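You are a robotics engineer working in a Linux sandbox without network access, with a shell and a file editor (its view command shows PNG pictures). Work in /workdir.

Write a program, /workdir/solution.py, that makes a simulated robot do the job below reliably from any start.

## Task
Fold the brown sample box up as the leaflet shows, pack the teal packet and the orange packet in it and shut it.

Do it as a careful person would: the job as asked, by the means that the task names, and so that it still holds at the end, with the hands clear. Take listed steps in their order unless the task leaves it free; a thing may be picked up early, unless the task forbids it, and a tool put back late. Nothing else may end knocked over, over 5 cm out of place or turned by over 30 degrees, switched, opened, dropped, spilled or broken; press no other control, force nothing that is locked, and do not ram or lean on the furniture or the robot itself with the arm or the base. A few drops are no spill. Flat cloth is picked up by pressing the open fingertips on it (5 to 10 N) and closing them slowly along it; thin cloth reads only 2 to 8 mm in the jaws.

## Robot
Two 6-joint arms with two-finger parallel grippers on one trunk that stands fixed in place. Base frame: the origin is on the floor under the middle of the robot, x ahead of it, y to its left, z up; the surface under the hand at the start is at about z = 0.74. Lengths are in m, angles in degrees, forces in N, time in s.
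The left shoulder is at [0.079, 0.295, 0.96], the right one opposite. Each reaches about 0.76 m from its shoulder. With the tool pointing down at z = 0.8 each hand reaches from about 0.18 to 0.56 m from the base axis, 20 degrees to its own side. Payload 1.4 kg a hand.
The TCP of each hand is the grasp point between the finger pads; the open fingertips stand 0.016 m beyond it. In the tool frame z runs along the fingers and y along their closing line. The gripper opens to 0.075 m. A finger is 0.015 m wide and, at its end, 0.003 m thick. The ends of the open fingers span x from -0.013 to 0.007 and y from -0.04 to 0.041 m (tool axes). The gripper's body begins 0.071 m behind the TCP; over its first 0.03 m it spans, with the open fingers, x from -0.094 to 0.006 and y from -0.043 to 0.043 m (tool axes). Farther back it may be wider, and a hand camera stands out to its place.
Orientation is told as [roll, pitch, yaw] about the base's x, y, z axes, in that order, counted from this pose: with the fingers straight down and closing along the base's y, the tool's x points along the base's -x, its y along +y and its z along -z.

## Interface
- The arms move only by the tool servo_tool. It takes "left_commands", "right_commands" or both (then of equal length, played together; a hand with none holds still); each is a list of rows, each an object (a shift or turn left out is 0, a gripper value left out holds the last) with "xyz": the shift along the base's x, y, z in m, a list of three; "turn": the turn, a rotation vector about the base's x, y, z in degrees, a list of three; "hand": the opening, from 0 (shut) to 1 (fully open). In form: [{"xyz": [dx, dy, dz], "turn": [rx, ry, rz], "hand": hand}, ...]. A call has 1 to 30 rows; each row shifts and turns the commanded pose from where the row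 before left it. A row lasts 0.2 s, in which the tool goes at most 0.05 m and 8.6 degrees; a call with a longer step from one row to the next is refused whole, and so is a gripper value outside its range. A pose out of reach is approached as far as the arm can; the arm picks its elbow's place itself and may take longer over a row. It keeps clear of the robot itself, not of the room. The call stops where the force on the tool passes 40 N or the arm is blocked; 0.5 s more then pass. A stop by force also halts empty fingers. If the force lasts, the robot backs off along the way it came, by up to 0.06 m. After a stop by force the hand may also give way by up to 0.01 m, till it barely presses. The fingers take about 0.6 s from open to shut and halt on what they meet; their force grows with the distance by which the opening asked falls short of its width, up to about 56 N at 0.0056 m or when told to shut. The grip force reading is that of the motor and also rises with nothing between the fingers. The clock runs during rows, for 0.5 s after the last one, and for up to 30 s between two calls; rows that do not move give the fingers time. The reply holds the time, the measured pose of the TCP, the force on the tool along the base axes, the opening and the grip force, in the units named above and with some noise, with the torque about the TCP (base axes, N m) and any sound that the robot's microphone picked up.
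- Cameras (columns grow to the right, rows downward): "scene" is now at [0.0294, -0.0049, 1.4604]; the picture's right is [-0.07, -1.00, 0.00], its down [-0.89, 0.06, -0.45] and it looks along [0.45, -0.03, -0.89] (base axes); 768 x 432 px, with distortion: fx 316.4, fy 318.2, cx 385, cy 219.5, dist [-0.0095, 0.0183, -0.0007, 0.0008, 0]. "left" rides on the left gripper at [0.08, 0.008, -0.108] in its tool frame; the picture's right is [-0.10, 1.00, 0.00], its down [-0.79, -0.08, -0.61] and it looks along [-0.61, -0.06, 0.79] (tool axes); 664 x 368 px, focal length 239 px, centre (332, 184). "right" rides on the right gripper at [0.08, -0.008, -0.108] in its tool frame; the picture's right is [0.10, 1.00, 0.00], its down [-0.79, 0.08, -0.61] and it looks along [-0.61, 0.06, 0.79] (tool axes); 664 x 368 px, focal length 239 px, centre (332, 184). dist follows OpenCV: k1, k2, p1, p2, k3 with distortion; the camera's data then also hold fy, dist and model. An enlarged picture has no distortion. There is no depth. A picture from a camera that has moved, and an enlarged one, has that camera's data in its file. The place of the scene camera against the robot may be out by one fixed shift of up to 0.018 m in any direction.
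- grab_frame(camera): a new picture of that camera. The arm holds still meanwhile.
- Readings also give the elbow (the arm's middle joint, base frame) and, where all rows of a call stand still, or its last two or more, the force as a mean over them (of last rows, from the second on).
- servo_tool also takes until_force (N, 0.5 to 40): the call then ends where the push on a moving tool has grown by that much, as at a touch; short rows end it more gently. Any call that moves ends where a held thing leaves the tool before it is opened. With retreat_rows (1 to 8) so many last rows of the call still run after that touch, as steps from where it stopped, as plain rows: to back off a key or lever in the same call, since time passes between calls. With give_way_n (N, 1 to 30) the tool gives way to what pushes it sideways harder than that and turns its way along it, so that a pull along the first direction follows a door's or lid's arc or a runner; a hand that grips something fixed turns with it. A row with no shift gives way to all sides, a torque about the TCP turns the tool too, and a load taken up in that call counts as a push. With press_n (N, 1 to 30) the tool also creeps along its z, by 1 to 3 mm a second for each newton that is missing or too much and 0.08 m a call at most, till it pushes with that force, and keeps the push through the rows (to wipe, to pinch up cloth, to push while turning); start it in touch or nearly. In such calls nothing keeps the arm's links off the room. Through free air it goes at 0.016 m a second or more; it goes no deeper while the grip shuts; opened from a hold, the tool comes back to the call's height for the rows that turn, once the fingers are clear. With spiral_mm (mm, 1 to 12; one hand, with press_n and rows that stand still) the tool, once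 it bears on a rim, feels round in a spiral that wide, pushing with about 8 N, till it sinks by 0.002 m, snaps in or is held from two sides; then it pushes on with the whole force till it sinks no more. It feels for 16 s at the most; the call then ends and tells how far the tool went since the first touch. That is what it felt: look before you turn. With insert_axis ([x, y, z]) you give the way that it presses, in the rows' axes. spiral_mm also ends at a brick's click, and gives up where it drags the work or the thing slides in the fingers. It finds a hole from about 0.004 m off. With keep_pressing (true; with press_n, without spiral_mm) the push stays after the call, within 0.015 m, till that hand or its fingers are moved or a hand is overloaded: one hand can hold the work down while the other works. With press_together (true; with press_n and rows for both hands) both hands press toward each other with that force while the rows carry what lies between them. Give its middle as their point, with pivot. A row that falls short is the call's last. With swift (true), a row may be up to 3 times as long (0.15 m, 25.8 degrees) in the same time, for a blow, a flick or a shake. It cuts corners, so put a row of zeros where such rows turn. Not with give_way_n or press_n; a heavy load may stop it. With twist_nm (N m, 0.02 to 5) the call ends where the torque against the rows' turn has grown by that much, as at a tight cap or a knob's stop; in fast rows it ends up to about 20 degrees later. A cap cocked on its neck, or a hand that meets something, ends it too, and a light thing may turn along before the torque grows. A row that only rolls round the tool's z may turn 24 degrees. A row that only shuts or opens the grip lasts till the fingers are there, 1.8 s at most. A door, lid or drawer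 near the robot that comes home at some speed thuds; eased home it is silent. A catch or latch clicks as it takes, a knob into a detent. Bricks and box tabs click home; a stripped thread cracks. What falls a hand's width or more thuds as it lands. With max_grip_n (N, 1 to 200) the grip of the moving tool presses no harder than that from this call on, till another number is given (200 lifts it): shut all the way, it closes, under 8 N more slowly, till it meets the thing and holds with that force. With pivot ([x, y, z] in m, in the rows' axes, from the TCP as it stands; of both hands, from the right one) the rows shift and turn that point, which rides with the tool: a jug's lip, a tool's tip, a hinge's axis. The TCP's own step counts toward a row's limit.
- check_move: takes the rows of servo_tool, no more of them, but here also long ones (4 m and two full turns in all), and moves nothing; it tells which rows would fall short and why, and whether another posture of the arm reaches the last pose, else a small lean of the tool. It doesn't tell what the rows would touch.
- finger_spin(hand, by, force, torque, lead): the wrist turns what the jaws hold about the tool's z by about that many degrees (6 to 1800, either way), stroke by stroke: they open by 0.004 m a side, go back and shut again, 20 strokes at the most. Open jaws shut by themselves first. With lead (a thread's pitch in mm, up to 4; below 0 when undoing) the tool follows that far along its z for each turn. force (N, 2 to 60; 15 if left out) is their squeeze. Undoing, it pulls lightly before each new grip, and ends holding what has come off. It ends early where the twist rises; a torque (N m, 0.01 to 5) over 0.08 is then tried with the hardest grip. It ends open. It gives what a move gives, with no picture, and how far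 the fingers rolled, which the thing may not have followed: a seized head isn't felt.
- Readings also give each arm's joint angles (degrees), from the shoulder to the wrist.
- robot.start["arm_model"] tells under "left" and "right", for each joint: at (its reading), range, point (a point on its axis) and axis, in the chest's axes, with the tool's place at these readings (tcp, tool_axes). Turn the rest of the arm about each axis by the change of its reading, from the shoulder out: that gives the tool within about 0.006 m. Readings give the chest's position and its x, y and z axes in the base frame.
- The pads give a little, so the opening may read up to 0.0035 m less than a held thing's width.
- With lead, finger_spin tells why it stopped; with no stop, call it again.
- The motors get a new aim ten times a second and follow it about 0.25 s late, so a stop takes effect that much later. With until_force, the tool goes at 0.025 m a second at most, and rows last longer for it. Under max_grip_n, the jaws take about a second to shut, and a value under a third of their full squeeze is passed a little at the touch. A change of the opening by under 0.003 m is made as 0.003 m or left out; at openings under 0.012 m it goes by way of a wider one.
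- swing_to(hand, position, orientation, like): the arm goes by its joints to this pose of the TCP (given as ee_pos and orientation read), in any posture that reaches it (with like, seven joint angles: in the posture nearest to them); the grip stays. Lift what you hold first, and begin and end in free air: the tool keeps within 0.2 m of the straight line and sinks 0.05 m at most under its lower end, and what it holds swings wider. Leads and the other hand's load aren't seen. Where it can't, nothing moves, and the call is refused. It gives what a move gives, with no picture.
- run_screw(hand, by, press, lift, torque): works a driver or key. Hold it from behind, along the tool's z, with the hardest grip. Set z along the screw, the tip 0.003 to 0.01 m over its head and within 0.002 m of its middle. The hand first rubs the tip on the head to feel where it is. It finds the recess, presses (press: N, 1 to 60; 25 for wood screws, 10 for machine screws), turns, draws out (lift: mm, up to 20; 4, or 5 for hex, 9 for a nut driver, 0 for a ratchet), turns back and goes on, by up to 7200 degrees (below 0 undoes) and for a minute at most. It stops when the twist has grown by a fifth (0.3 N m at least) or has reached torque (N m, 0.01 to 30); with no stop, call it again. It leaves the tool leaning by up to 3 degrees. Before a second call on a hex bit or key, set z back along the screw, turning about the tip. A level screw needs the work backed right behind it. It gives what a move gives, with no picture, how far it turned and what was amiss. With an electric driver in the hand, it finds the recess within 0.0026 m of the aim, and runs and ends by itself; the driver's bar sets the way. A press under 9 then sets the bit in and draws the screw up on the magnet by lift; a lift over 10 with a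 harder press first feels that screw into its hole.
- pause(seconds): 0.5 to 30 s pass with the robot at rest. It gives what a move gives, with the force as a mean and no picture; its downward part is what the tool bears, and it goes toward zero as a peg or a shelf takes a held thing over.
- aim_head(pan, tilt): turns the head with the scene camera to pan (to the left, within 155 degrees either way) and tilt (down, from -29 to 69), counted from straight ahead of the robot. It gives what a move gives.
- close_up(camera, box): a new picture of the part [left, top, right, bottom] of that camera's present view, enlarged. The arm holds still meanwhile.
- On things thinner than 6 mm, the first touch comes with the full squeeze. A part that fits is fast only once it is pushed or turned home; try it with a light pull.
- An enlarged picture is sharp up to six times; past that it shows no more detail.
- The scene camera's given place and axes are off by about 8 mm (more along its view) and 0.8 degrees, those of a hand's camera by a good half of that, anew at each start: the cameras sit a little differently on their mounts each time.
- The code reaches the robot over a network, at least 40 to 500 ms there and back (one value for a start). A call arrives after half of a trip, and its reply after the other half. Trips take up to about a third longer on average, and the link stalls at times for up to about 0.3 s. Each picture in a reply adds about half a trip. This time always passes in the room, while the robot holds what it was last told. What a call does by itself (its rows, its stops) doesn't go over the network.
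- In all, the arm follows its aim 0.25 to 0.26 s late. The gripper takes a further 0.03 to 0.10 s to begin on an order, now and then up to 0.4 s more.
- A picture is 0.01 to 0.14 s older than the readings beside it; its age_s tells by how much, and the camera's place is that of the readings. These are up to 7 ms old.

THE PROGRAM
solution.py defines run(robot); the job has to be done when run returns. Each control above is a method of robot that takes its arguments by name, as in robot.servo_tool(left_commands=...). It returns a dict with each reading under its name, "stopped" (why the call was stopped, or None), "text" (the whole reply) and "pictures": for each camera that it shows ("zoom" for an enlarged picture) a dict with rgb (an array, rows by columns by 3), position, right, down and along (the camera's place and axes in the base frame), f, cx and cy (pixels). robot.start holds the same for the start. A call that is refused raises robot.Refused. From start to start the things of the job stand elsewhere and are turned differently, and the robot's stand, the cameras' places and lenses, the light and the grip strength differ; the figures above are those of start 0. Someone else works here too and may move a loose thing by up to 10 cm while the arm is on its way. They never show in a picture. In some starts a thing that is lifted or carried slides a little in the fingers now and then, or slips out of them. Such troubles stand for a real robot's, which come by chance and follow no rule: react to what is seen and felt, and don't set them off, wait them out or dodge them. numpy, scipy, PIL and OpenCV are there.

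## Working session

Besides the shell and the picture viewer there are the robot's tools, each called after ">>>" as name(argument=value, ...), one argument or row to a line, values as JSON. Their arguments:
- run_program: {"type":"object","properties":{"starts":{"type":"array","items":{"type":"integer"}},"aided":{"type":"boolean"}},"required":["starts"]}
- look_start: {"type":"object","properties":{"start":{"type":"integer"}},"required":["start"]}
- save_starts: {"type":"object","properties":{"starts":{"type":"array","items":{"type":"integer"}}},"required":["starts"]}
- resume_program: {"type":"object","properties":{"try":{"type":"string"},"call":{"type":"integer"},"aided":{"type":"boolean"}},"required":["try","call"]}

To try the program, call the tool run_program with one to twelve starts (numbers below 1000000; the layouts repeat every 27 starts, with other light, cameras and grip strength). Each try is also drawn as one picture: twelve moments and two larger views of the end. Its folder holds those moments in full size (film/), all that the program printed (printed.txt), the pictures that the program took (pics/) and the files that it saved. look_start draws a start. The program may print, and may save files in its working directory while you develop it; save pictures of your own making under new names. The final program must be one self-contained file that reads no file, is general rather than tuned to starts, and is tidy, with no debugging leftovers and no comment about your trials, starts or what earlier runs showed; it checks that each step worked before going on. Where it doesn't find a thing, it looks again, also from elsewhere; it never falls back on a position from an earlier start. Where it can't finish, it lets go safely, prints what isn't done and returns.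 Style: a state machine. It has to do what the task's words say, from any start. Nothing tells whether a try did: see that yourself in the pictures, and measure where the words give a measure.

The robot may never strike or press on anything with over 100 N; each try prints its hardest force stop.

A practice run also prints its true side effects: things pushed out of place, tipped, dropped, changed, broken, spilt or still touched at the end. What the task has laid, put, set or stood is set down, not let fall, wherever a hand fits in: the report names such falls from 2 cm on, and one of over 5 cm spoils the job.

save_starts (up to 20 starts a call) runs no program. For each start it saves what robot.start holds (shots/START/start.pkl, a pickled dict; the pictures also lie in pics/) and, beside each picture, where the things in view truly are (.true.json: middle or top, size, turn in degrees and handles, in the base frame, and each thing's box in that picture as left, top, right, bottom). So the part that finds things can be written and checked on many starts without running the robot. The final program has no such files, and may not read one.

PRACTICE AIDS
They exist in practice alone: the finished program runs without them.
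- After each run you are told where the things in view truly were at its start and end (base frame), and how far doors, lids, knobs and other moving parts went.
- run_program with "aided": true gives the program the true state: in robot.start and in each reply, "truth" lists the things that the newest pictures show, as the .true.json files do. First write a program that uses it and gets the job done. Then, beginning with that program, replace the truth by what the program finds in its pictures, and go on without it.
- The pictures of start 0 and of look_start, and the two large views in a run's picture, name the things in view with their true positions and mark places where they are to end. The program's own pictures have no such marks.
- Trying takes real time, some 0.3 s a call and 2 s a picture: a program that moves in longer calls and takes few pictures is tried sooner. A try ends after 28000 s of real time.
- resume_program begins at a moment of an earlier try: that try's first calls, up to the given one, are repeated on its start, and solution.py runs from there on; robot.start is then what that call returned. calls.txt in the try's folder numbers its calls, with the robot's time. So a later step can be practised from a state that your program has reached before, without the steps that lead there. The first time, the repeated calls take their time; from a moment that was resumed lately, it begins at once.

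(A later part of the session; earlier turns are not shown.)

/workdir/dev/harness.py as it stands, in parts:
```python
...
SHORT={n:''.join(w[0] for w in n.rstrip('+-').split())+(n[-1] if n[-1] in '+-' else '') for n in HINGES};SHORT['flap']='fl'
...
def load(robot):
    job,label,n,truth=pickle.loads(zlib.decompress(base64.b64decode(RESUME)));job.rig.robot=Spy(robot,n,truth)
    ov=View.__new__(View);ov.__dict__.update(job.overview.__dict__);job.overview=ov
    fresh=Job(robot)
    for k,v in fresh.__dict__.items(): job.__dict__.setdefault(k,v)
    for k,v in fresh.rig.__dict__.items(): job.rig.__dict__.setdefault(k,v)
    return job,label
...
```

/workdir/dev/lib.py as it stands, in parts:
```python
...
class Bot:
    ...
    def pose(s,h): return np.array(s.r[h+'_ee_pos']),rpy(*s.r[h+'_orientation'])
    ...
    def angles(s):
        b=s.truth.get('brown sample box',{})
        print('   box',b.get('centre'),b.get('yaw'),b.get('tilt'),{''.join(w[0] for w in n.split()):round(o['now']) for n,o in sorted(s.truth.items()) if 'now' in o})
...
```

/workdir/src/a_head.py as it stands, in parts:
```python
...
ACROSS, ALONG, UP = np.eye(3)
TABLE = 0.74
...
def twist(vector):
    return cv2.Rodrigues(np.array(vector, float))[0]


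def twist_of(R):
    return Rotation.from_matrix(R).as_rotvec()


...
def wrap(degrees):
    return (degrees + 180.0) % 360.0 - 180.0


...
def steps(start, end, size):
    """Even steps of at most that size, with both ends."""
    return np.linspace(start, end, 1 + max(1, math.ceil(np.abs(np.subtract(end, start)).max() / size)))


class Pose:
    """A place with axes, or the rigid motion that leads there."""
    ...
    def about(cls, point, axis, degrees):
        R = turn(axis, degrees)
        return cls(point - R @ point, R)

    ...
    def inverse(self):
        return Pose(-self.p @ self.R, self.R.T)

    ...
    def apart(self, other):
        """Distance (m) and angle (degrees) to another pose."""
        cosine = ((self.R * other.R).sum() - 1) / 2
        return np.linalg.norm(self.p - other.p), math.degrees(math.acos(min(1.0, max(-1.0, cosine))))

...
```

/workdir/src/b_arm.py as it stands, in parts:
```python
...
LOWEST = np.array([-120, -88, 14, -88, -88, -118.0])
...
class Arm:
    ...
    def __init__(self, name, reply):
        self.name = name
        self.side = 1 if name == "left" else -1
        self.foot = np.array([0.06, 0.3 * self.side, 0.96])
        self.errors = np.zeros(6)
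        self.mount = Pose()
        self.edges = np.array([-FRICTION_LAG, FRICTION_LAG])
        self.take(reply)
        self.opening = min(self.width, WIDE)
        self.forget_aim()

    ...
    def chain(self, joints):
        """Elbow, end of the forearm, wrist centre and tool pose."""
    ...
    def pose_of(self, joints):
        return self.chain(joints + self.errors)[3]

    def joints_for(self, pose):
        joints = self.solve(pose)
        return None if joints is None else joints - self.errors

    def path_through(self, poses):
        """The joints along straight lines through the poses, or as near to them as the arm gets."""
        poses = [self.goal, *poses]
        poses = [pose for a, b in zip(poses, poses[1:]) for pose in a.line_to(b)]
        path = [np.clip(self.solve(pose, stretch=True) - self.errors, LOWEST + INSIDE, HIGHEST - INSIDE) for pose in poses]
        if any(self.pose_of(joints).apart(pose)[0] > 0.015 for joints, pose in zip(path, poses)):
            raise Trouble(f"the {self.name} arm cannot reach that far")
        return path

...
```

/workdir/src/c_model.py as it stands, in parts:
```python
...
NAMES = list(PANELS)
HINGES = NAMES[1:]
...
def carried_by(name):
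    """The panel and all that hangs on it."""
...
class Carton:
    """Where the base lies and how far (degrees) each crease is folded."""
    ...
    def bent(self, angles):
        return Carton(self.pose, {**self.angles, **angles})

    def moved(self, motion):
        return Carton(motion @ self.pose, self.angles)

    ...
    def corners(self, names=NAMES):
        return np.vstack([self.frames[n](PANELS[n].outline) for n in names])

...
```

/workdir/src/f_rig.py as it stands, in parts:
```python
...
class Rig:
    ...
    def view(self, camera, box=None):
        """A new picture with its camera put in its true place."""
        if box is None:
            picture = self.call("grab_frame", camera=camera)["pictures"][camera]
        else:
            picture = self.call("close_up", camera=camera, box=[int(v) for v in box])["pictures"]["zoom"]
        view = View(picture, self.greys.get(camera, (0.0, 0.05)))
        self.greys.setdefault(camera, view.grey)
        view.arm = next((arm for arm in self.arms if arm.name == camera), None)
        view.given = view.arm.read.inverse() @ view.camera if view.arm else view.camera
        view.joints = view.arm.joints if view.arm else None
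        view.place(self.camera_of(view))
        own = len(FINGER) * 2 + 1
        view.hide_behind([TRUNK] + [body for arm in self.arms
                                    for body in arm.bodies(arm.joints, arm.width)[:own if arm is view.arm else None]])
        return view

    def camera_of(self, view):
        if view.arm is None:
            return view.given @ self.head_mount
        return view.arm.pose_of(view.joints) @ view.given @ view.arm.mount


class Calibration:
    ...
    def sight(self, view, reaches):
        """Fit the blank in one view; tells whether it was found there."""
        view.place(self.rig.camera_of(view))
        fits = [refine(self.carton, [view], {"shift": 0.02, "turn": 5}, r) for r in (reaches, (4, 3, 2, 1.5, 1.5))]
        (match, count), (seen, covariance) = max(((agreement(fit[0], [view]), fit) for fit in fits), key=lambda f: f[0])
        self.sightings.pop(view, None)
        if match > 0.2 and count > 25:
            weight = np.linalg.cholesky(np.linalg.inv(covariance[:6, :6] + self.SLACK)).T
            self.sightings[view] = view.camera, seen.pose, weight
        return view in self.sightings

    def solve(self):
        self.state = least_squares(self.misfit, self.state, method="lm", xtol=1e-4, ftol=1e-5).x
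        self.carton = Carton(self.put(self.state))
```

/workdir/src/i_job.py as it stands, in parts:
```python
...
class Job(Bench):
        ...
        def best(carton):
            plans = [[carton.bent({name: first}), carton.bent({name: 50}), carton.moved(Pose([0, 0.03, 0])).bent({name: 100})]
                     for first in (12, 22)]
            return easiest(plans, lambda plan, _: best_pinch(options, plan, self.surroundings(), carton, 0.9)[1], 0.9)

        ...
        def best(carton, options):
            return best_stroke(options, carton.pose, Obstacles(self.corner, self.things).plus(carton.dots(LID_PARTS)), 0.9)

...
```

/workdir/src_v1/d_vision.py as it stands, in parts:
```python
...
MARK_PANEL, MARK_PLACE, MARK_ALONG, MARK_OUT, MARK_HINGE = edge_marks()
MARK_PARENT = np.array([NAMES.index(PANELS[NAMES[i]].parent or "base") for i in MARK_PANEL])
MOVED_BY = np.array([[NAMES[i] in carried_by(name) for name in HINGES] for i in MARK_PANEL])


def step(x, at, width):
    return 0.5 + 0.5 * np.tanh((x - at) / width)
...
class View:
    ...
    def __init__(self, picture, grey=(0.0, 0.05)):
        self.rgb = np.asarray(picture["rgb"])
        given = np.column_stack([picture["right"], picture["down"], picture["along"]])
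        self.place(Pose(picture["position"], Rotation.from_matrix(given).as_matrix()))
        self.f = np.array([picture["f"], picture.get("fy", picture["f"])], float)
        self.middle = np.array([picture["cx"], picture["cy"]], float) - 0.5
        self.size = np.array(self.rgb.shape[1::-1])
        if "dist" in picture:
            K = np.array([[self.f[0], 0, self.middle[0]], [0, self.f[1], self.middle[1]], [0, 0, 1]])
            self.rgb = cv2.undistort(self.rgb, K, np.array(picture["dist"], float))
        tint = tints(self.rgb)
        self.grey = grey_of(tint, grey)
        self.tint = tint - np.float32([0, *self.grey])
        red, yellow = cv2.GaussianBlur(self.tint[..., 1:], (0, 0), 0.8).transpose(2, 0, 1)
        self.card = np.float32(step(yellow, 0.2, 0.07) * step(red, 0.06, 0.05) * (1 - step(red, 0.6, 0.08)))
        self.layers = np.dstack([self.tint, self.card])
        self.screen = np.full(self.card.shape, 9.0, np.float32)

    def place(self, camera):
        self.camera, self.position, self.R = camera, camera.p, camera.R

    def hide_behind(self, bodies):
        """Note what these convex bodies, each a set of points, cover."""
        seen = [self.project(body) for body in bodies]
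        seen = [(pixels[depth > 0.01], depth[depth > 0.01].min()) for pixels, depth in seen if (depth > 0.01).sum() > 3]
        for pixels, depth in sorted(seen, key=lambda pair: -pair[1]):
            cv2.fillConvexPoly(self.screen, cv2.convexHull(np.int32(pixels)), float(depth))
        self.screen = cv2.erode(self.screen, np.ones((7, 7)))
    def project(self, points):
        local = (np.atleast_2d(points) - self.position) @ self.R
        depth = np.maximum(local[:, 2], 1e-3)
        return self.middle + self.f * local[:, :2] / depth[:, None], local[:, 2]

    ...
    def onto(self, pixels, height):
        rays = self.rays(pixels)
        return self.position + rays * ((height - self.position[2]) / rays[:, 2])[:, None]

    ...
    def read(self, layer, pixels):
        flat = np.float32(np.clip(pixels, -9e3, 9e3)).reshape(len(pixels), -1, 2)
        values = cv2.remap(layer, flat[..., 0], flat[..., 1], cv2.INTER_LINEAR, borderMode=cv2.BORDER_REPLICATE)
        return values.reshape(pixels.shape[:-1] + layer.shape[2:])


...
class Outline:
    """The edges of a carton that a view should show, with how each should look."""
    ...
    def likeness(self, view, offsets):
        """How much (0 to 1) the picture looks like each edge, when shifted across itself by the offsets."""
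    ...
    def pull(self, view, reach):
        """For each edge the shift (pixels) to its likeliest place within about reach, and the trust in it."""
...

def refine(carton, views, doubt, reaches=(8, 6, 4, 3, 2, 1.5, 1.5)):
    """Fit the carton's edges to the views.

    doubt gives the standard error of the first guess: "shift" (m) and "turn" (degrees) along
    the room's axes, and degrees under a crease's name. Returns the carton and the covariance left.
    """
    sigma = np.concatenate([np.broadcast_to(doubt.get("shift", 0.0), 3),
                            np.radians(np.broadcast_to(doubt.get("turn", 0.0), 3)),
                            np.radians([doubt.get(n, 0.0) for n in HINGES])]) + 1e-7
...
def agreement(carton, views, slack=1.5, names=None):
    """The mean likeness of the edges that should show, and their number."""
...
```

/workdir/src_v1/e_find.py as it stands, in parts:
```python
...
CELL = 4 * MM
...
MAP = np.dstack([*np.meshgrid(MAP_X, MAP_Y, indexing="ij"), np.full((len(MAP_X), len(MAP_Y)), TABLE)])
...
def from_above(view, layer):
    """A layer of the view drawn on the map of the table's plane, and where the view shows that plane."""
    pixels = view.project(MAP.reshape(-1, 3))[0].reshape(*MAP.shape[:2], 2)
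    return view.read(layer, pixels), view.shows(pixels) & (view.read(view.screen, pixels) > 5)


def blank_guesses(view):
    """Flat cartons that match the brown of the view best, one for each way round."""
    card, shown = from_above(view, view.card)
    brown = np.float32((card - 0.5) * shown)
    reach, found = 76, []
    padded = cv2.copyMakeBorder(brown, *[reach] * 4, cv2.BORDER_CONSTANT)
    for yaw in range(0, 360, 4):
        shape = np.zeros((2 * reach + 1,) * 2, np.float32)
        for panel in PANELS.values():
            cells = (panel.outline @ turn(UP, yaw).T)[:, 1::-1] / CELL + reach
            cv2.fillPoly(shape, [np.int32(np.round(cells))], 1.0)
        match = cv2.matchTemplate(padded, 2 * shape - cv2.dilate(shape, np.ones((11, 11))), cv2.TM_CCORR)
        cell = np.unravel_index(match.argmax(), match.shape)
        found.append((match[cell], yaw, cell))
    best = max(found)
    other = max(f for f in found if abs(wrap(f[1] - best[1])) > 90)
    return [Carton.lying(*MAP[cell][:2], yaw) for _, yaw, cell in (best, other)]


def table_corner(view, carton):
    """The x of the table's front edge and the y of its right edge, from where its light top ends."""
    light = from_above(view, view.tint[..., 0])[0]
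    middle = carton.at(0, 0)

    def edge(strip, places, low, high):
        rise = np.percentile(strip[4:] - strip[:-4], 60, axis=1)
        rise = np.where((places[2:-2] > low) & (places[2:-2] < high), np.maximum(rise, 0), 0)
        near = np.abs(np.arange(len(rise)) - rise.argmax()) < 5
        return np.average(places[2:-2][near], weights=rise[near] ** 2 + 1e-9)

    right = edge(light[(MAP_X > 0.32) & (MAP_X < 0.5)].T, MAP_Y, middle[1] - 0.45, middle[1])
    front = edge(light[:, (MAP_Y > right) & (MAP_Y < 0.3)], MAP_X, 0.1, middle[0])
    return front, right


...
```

View /workdir/start0/pics/000_scene.png

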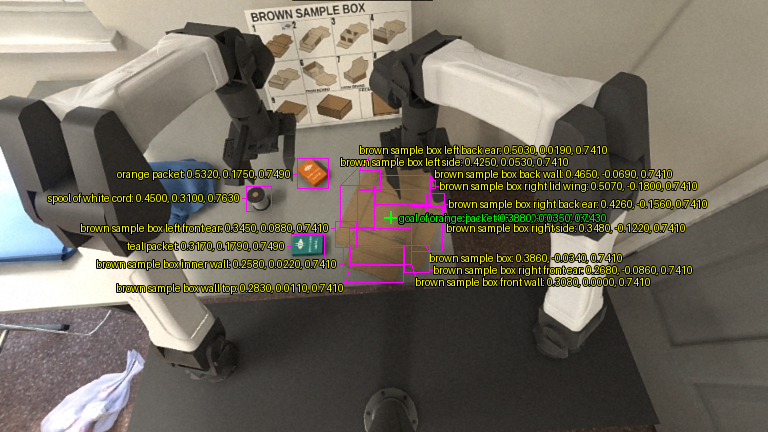

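```bash
cd /workdir; python3 - <<'EOF'
import re
p='src/d_vision.py';s=open(p).read()
s=s.replace('''        self.screen = np.full(self.card.shape, 9.0, np.float32)

    def place(self, camera):
        self.camera, self.position, self.R = camera, camera.p, camera.R
''','''        self.screen = np.full(self.card.shape, 9.0, np.float32)
        self.play = np.zeros((6, 6))

    def place(self, camera):
        self.camera, self.position, self.R = camera, camera.p, camera.R

    def sway(self, drift):
        """Move the camera from its place by the play that it has with this drift of its arm's joints."""
        motion = self.play @ drift
        self.position, self.R = self.camera.p + motion[:3], twist(motion[3:]) @ self.camera.R
''')
a=s.index('def refine(');
s=s[:a]+'''def agreement(carton, views, names=NAMES, slack=1.5):
    """The mean likeness of the edges that should show, and their number."""
    wanted = np.isin(MARK_PANEL, [NAMES.index(n) for n in names])
    total = count = 0.0
    for view in views:
        outline = Outline(carton, view, wanted)
        if len(outline.ids):
            like = outline.likeness(view, np.linspace(-slack, slack, 1 + 2 * int(np.ceil(slack)))).max(1)
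            total += like @ outline.weight
            count += outline.weight.sum()
    return total / (count + 1e-6), count


def evidence(carton, views, **options):
    """How much more the carton's edges look like edges than they would by chance."""
    match, count = agreement(carton, views, **options)
    return (match - CHANCE) * count


class Fit:
    """A carton whose edges are fitted to views, coarsely first, with the drift of each view's arm.

    doubt gives the standard error of the first guess: "shift" (m) and "turn" (degrees) along the
    room's axes, degrees under a crease's name, and "drift" as a share of the usual one.
    """

    def __init__(self, first, views, doubt, reaches=(8, 6, 4, 3, 2, 1.5, 1.5)):
        sigma = np.concatenate([np.broadcast_to(doubt.get("shift", 0.0), 3),
                                np.radians(np.broadcast_to(doubt.get("turn", 0.0), 3)),
                                np.radians([doubt.get(n, 0.0) for n in HINGES]),
                                np.tile(DRIFT * doubt.get("drift", 0.0), len(views))]) + 1e-7
        own, state = 6 + len(HINGES), np.zeros(len(sigma))
        self.carton, self.views, self.drifts = first, views, np.zeros((len(views), 6))
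        for reach in reaches:
            H, g = np.diag(sigma ** -2.0), -state / sigma ** 2
            for k, view in enumerate(self.swayed()):
                outline = Outline(self.carton, view)
                if len(outline.ids):
                    shift, trust = outline.pull(view, reach)
                    J, used = self.slopes(outline, view), np.r_[:own, own + 6 * k:own + 6 * k + 6]
                    weight = trust / (2.0 + 0.3 * reach ** 2)
                    H[np.ix_(used, used)] += J.T @ (J * weight[:, None])
                    g[used] += J.T @ (shift * weight)
            state = state + np.linalg.solve(H, g)
            self.carton = Carton(Pose(first.pose.p + state[:3], twist(state[3:6]) @ first.pose.R),
                                 {n: first.angles[n] + np.degrees(a) for n, a in zip(HINGES, state[6:])})
            self.drifts = state[own:].reshape(-1, 6)
        self.covariance = np.linalg.inv(H)
        self.match, self.count = agreement(self.carton, self.swayed())
        self.evidence = (self.match - CHANCE) * self.count

    def swayed(self):
        for view, drift in zip(self.views, self.drifts):
            view.sway(drift)
        return self.views

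    def slopes(self, outline, view):
        """Pixels across each edge for a change of the carton's pose, of each crease and of the camera's drift."""
        slope = outline.slopes(view)
        creases = [(np.cross(axis, outline.place - pivot) * slope).sum(1) for pivot, axis in map(self.carton.hinge, HINGES)]
        return np.hstack([slope, np.cross(outline.place - self.carton.pose.p, slope),
                          np.transpose(creases) * MOVED_BY[outline.ids],
                          -np.hstack([slope, np.cross(outline.place - view.position, slope)]) @ view.play])
'''
s=s.replace('''MOVED_BY = np.array([[NAMES[i] in carried_by(name) for name in HINGES] for i in MARK_PANEL])
''','''MOVED_BY = np.array([[NAMES[i] in carried_by(name) for name in HINGES] for i in MARK_PANEL])
CHANCE = 0.17
DRIFT = np.array([0.4, 0.5, 0.8, 0.5, 0.45, 0.55])
''')
open(p,'w').write(s)

p='src/e_find.py';s=open(p).read()
a=s.index('def blank_guesses');b=s.index('def table_corner')
s=s[:a]+'''def brown_places(carton, view, turns, reach=2.0):
    """For each of these turns of the carton, how well and where within reach it covers the brown of the view best."""
    card, shown = from_above(view, view.card)
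    margin, found = 90, []
    padded = cv2.copyMakeBorder(np.float32((card - 0.5) * shown), *[margin] * 4, cv2.BORDER_CONSTANT)
    near = np.linalg.norm((MAP - carton.pose.p)[..., :2], axis=2) < reach
    for angle in turns:
        turned = carton.moved(Pose.about(carton.pose.p, UP, angle))
        shape = np.zeros((2 * margin + 1,) * 2, np.float32)
        for name in NAMES:
            shadow = view.onto(view.project(turned.corners([name]))[0], TABLE) - carton.pose.p
            cv2.fillPoly(shape, [np.int32(np.round(shadow[:, 1::-1] / CELL + margin))], 1.0)
        match = cv2.matchTemplate(padded, 2 * shape - cv2.dilate(shape, np.ones((11, 11))), cv2.TM_CCORR)
        cell = np.unravel_index(np.where(near, match, -np.inf).argmax(), match.shape)
        found.append((match[cell], turned.moved(Pose((MAP[cell] - carton.pose.p) * [1, 1, 0]))))
    return [place for _, place in sorted(found, key=lambda pair: -pair[0])]


def brown_guesses(carton, view):
    """Where in the whole view the carton may lie, one guess for each way round."""
    places = brown_places(carton, view, range(0, 360, 4))
    return [places[0], next(place for place in places if place.pose.apart(places[0].pose)[1] > 90)]


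def scanned(carton, views, name, doubt):
    """The carton with this crease at the angle that the views bear out best."""
    def rate(angle):
        shown = evidence(carton.bent({name: angle}), views, names=carried_by(name), slack=2.5)
        return shown - 0.7 * ((angle - now) / doubt) ** 2

    now = carton.angles[name]
    return carton.bent({name: max(steps(max(now - 3 * doubt, -5), min(now + 3 * doubt, 135), 4), key=rate)})


def measured(expected, views, doubt):
    """The best fit of a carton that is expected so; the first view is that of the scene camera."""
    doubt = {"shift": (0.015, 0.015, 0), "turn": (0, 0, 6), "drift": 1.0, **doubt}
    creases = [name for name in HINGES if name in doubt]

    def fit_from(guess):
        fit = Fit(Fit(guess, views[:1], doubt, (14, 9, 6, 4)).carton, views, doubt, (10, 7, 4, 3))
        guess = fit.carton.bent({name: expected.angles[name] for name in creases})
        for name in creases:
            guess = scanned(guess, views, name, doubt[name])
        return Fit(guess, views, {**doubt, **dict.fromkeys(creases, 4)}, (7, 5, 3, 2, 1.5, 1.5))

    fits = [fit_from(expected)]
    guess = brown_places(fits[0].carton, views[0], range(-32, 33, 4), 0.14)[0]
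    if np.dot(guess.pose.apart(fits[0].carton.pose), [100, 0.1]) > 1:
        fits.append(fit_from(guess))
    return max(fits, key=lambda fit: fit.evidence)


'''+s[b:]
open(p,'w').write(s)

p='src/b_arm.py';s=open(p).read()
s=s.replace('''        self.errors = np.zeros(6)
''','''        self.errors, self.drift = np.zeros(6), np.zeros(6)
''')
s=s.replace('''        return self.chain(joints + self.errors)[3]

    def joints_for(self, pose):
        joints = self.solve(pose)
        return None if joints is None else joints - self.errors
''','''        return self.chain(joints + self.errors + self.drift)[3]

    def joints_for(self, pose, stretch=False):
        joints = self.solve(pose, stretch)
        return None if joints is None else joints - self.errors - self.drift

    def drifted(self, drift):
        """Note by how much the joints are off, in this posture, beyond their usual errors."""
        self.drift = drift
        self.pose = self.pose_of(self.joints)

    def play_of(self, point):
        """The shift of a point that rides on the tool, and the tool's turn, for a degree of each joint."""
        motions = [self.pose_of(self.joints + joint) @ self.pose.inverse() for joint in np.eye(6)]
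        return np.transpose([[*(motion(point) - point), *twist_of(motion.R)] for motion in motions])
''')
s=s.replace("np.clip(self.solve(pose, stretch=True) - self.errors, LOWEST","np.clip(self.joints_for(pose, stretch=True), LOWEST")
s=s.replace("self.chain(joints + self.errors)\n","self.chain(joints + self.errors + self.drift)\n")
open(p,'w').write(s)

p='src/f_rig.py';s=open(p).read()
s=s.replace('''        view.place(self.camera_of(view))
        own =''','''        view.place(self.camera_of(view))
        if view.arm:
            view.play = view.arm.play_of(view.position)
        own =''')
s=s.replace('''        fits = [refine(self.carton, [view], {"shift": 0.02, "turn": 5}, r) for r in (reaches, (4, 3, 2, 1.5, 1.5))]
        (match, count), (seen, covariance) = max(((agreement(fit[0], [view]), fit) for fit in fits), key=lambda f: f[0])
        self.sightings.pop(view, None)
        if match > 0.2 and count > 25:
            weight = np.linalg.cholesky(np.linalg.inv(covariance[:6, :6] + self.SLACK)).T
            self.sightings[view] = view.camera, seen.pose, weight
''','''        fit = max((Fit(self.carton, [view], {"shift": 0.02, "turn": 5}, r) for r in (reaches, (4, 3, 2, 1.5, 1.5))),
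                  key=lambda fit: fit.match)
        self.sightings.pop(view, None)
        if fit.match > 0.2 and fit.count > 25:
            weight = np.linalg.cholesky(np.linalg.inv(fit.covariance[:6, :6] + self.SLACK)).T
            self.sightings[view] = view.camera, fit.carton.pose, weight
''')
open(p,'w').write(s)
EOF
cat >> dev/off.py <<'EOF'
def fix(views):
    for v in views:
        v.play=np.zeros((6,6))
        if v.arm:
            a=v.arm;a.__dict__.setdefault('drift',np.zeros(6));a.joints=v.joints;a.pose=a.pose_of(a.joints);v.play=a.play_of(v.position)
    return views
def diff(c,t,names=HINGES):
    d=(c.pose.p-t.pose.p)*1e3
    return f'{d[0]:5.1f} {d[1]:5.1f} {wrap(c.yaw-t.yaw):5.1f}'+(f' tilt {c.tilt:.0f}/{t.tilt:.0f}' if abs(c.tilt-t.tilt)>2 else '')+''.join(f' {SHORT[n]}={c.angles[n]:.0f}/{t.angles[n]:.0f}' for n in HINGES if n in names or abs(c.angles[n]-t.angles[n])>4)
EOF
cat > dev/vt.py <<'EOF'
exec(open('/workdir/dev/off.py').read())
for pat in sys.argv[1:]:
  for f in sorted(glob.glob(f'/workdir/runs/{pat}*')):
    views,exp,a,k,t,fresh=pickle.load(open(f,'rb'));fix(views);doubt=a[0] if a and isinstance(a[0],dict) else k
    t0=time.time();fit=measured(exp,views,doubt);dt=time.time()-t0
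    print(f[-23:-13],f[-8:-4],f'{dt:.1f}s m={fit.match:.2f} n={fit.count:.0f} S={agreement(fit.carton,views[:1])[0]:.2f}/{agreement(fit.carton,views[:1])[1]:.0f} exp',diff(exp,t,[])[:17],'|',diff(fit.carton,t,doubt))
EOF
OMP_NUM_THREADS=1 python3 dev/vt.py 065_start5/obs 064_start0/obs; cat /tmp/dry1.txt
```

```text
065_start5 0059 0.5s m=0.41 n=489 S=0.47/280 exp -10.2   0.9  -2.6 |   1.8   1.2   0.3
065_start5 0064 0.5s m=0.40 n=427 S=0.47/280 exp   0.0   0.0   0.0 |   1.8   1.3   0.3 s+=0/0
065_start5 0076 0.5s m=0.43 n=434 S=0.50/280 exp  -3.4  -3.0  -0.1 |   1.6   1.3   0.4 s+=50/50
065_start5 0081 0.5s m=0.45 n=452 S=0.49/286 exp   0.0   0.0   0.0 |   1.4   1.3   0.4 s+=51/50
065_start5 0091 0.6s m=0.28 n=564 S=0.28/254 exp   6.3   0.5  -2.2 |  -3.4   1.7  -1.3 s+=50/44
065_start5 0095 0.6s m=0.41 n=509 S=0.47/264 exp   0.0   0.2  -0.1 |   0.6   1.1   0.4 s-=-2/0
065_start5 0112 0.6s m=0.36 n=533 S=0.38/272 exp  -0.1   4.1  -0.1 |   1.7   2.4   0.3 s-=53/49
065_start5 0118 0.5s m=0.45 n=467 S=0.46/287 exp   0.0   0.0   0.0 |   1.9   1.1   0.3 s+=49/48
065_start5 0131 0.5s m=0.39 n=357 S=0.46/189 exp   1.2   3.8   0.4 |   1.6   1.4   0.4 s+=84/85
065_start5 0136 0.5s m=0.42 n=436 S=0.43/249 exp   0.0   0.0   0.0 |   1.6   1.1   0.4 s+=86/85
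065_start5 0148 0.4s m=0.41 n=393 S=0.44/205 exp  -3.2   6.0   0.8 |   2.2   1.8   0.5
065_start5 0153 0.6s m=0.47 n=598 S=0.44/293 exp   0.0   0.0   0.0 |   2.0   2.0   0.4 s-=49/48
065_start5 0171 0.6s m=0.45 n=501 S=0.44/199 exp   2.0   1.0   0.0 |   2.2   2.1   0.2 s-=87/85
065_start5 0177 0.5s m=0.42 n=381 S=0.44/262 exp   0.0   0.0   0.0 |   1.9   1.6   0.3 be+=-0/-1
065_start5 0195 0.5s m=0.43 n=404 S=0.47/203 exp   5.5  -1.9   0.8 |   2.0   1.3   0.6 be+=91/91
065_start5 0200 0.4s m=0.39 n=297 S=0.46/99 exp   0.0   0.0   0.0 |   2.2   1.7   0.8 fe-=1/-1
065_start5 0218 0.4s m=0.45 n=320 S=0.47/151 exp  -1.1  -2.5   1.3 |   2.1   1.2   0.4 fe-=95/94
065_start5 0223 0.3s m=0.48 n=196 S=0.51/85 exp   0.0   0.0   0.0 |   1.7   1.5   0.4 fe+=-1/-1
065_start5 0237 0.5s m=0.42 n=396 S=0.53/141 exp   5.3   7.7   3.3 |   2.1   0.5   0.4 fe+=89/89
065_start5 0242 0.5s m=0.46 n=383 S=0.51/186 exp   0.0   0.0   0.0 |   2.2   0.4   0.5 s+=88/86
065_start5 0251 0.4s m=0.47 n=399 S=0.54/201 exp  -3.0   4.4   1.0 |   2.0   1.1   0.4
065_start5 0257 0.5s m=0.50 n=441 S=0.51/283 exp   0.0   0.0   0.0 |   2.2   1.4   0.3 be-=-2/-1
065_start5 0273 0.6s m=0.45 n=453 S=0.46/259 exp  -1.2  -1.3   0.1 |   2.2   1.3   0.1 be-=93/93
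065_start5 0278 0.5s m=0.56 n=344 S=0.53/217 exp   0.0   0.0   0.0 |   2.3   0.6   0.4 s+=85/85
065_start5 0289 0.6s m=0.58 n=361 S=0.58/209 exp   1.8  -2.0   0.5 |   2.3   1.0   0.4 f=50/49
065_start5 0295 0.6s m=0.52 n=548 S=0.52/221 exp   0.0  -0.1  -0.1 |   2.2   1.2   0.2
065_start5 0329 0.9s m=0.15 n=455 S=0.32/94 exp  21.2  17.9   0.4 |  28.9 -21.7  -1.6 tilt 0/10 t=82/64 i=98/116
064_start0 0518 0.4s m=0.53 n=394 S=0.50/183 exp  -1.2  -0.1  -0.6 |  -1.9   0.0  -0.3
064_start0 0534 0.6s m=0.53 n=454 S=0.47/197 exp   0.0   0.0  -0.0 |  -2.3   0.0  -0.5 w+=102/102
064_start0 0541 0.5s m=0.54 n=414 S=0.49/208 exp   0.1   0.0  -0.1 |  -2.2  -0.2  -0.6
064_start0 0557 0.6s m=0.54 n=497 S=0.51/218 exp  -0.2   0.0   0.1 |  -2.3  -0.1  -0.5 w-=103/103
064_start0 0562 0.7s m=0.52 n=252 S=0.52/98 exp   0.0   0.0   0.0 |  -1.7   0.6  -0.4 s-=90/90
064_start0 0574 0.4s m=0.52 n=272 S=0.49/128 exp  -3.0   3.1  -0.3 |  -3.9  -0.5  -0.5
064_start0 0579 0.6s m=0.49 n=419 S=0.50/223 exp   0.0   0.0   0.0 |  -1.5  -0.7  -0.1 s+=92/90
064_start0 0593 0.5s m=0.50 n=439 S=0.50/243 exp  -3.0   2.4   0.2 |  -1.6  -0.6   0.0
064_start0 0598 0.6s m=0.50 n=348 S=0.50/257 exp  -0.1  -0.1   0.0 |  -1.9  -0.8   0.1 fl=1/1
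064_start0 0610 0.6s m=0.49 n=470 S=0.50/250 exp  -1.9   1.4   0.6 |  -1.5  -0.8   0.0 fl=55/53
064_start0 0615 0.6s m=0.51 n=451 S=0.50/249 exp  -0.0  -0.1   0.0 |  -1.4  -0.8   0.1 s+=92/90
064_start0 0629 0.5s m=0.51 n=453 S=0.50/256 exp  -5.6   4.1   0.7 |  -1.4  -0.2   0.0
064_start0 0634 0.5s m=0.55 n=400 S=0.51/224 exp  -0.1  -0.1  -0.0 |  -1.4  -0.3   0.1 w-=103/103
064_start0 0649 0.5s m=0.59 n=308 S=0.57/139 exp  -2.7   1.0   0.0 |  -1.7  -0.2  -0.2 l=38/38
064_start0 0661 0.7s m=0.53 n=474 S=0.50/270 exp  -0.0   0.1  -0.0 |  -2.2  -0.7  -0.1 s+=91/90
064_start0 0675 0.3s m=0.50 n=256 S=0.55/64 exp  -2.9  -5.4  -0.4 |  -0.9  -1.3  -0.1
064_start0 0681 0.6s m=0.65 n=195 S=0.44/23 exp   0.0   0.0   0.0 |  -2.6  -0.5  -0.1 s+=91/90
064_start0 0691 0.3s m=0.61 n=254 S=0.62/73 exp -11.8  -5.2  -0.2 |  -1.4  -0.8  -0.9
064_start0 0708 0.5s m=0.57 n=378 S=0.62/223 exp   0.0   0.0   0.0 |  -1.6   0.1  -0.4
064_start0 0719 0.5s m=0.59 n=384 S=0.62/222 exp  -0.2   0.0   0.1 |  -1.6   0.3  -0.3
064_start0 0748 0.5s m=0.55 n=405 S=0.59/257 exp   0.0   0.0   0.0 |  -1.5   0.2  -0.4
064_start0 0760 0.5s m=0.60 n=417 S=0.60/255 exp  -2.4   0.4   0.3 |  -1.7   0.1  -0.4
064_start0 0766 0.6s m=0.59 n=539 S=0.57/291 exp   0.0   0.0   0.0 |  -1.5   0.0  -0.5
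064_start0 0786 0.7s m=0.54 n=410 S=0.54/175 exp  -9.2 -10.3  -4.7 |  -1.9  -0.4  -0.0 b=89/90 l=62/59
064_start0 0809 0.6s m=0.65 n=411 S=0.65/156 exp  -4.2  -7.1  -6.7 |  -2.0  -1.0  -0.5 b=89/88 l=91/93
0 [ 0.21 -0.18]  s1: s1:R s2:RL sq:L sq:>(38,-6,-90)RR ear:>(38,-6,-105)RR ear:>(42,-6,-105)RR ear:>(42,-6,-120)RR ear:>(42,-6,-165)RR fr:>(42,-6,-150)RR lock:>(46,-6,-150)R FAIL the right arm cannot reach that far ['lock_front', 'let_go', 'follow', 'path_through'] (459,-56) yaw -154.4 be+=86 be-=86 | 44s carries 7
```

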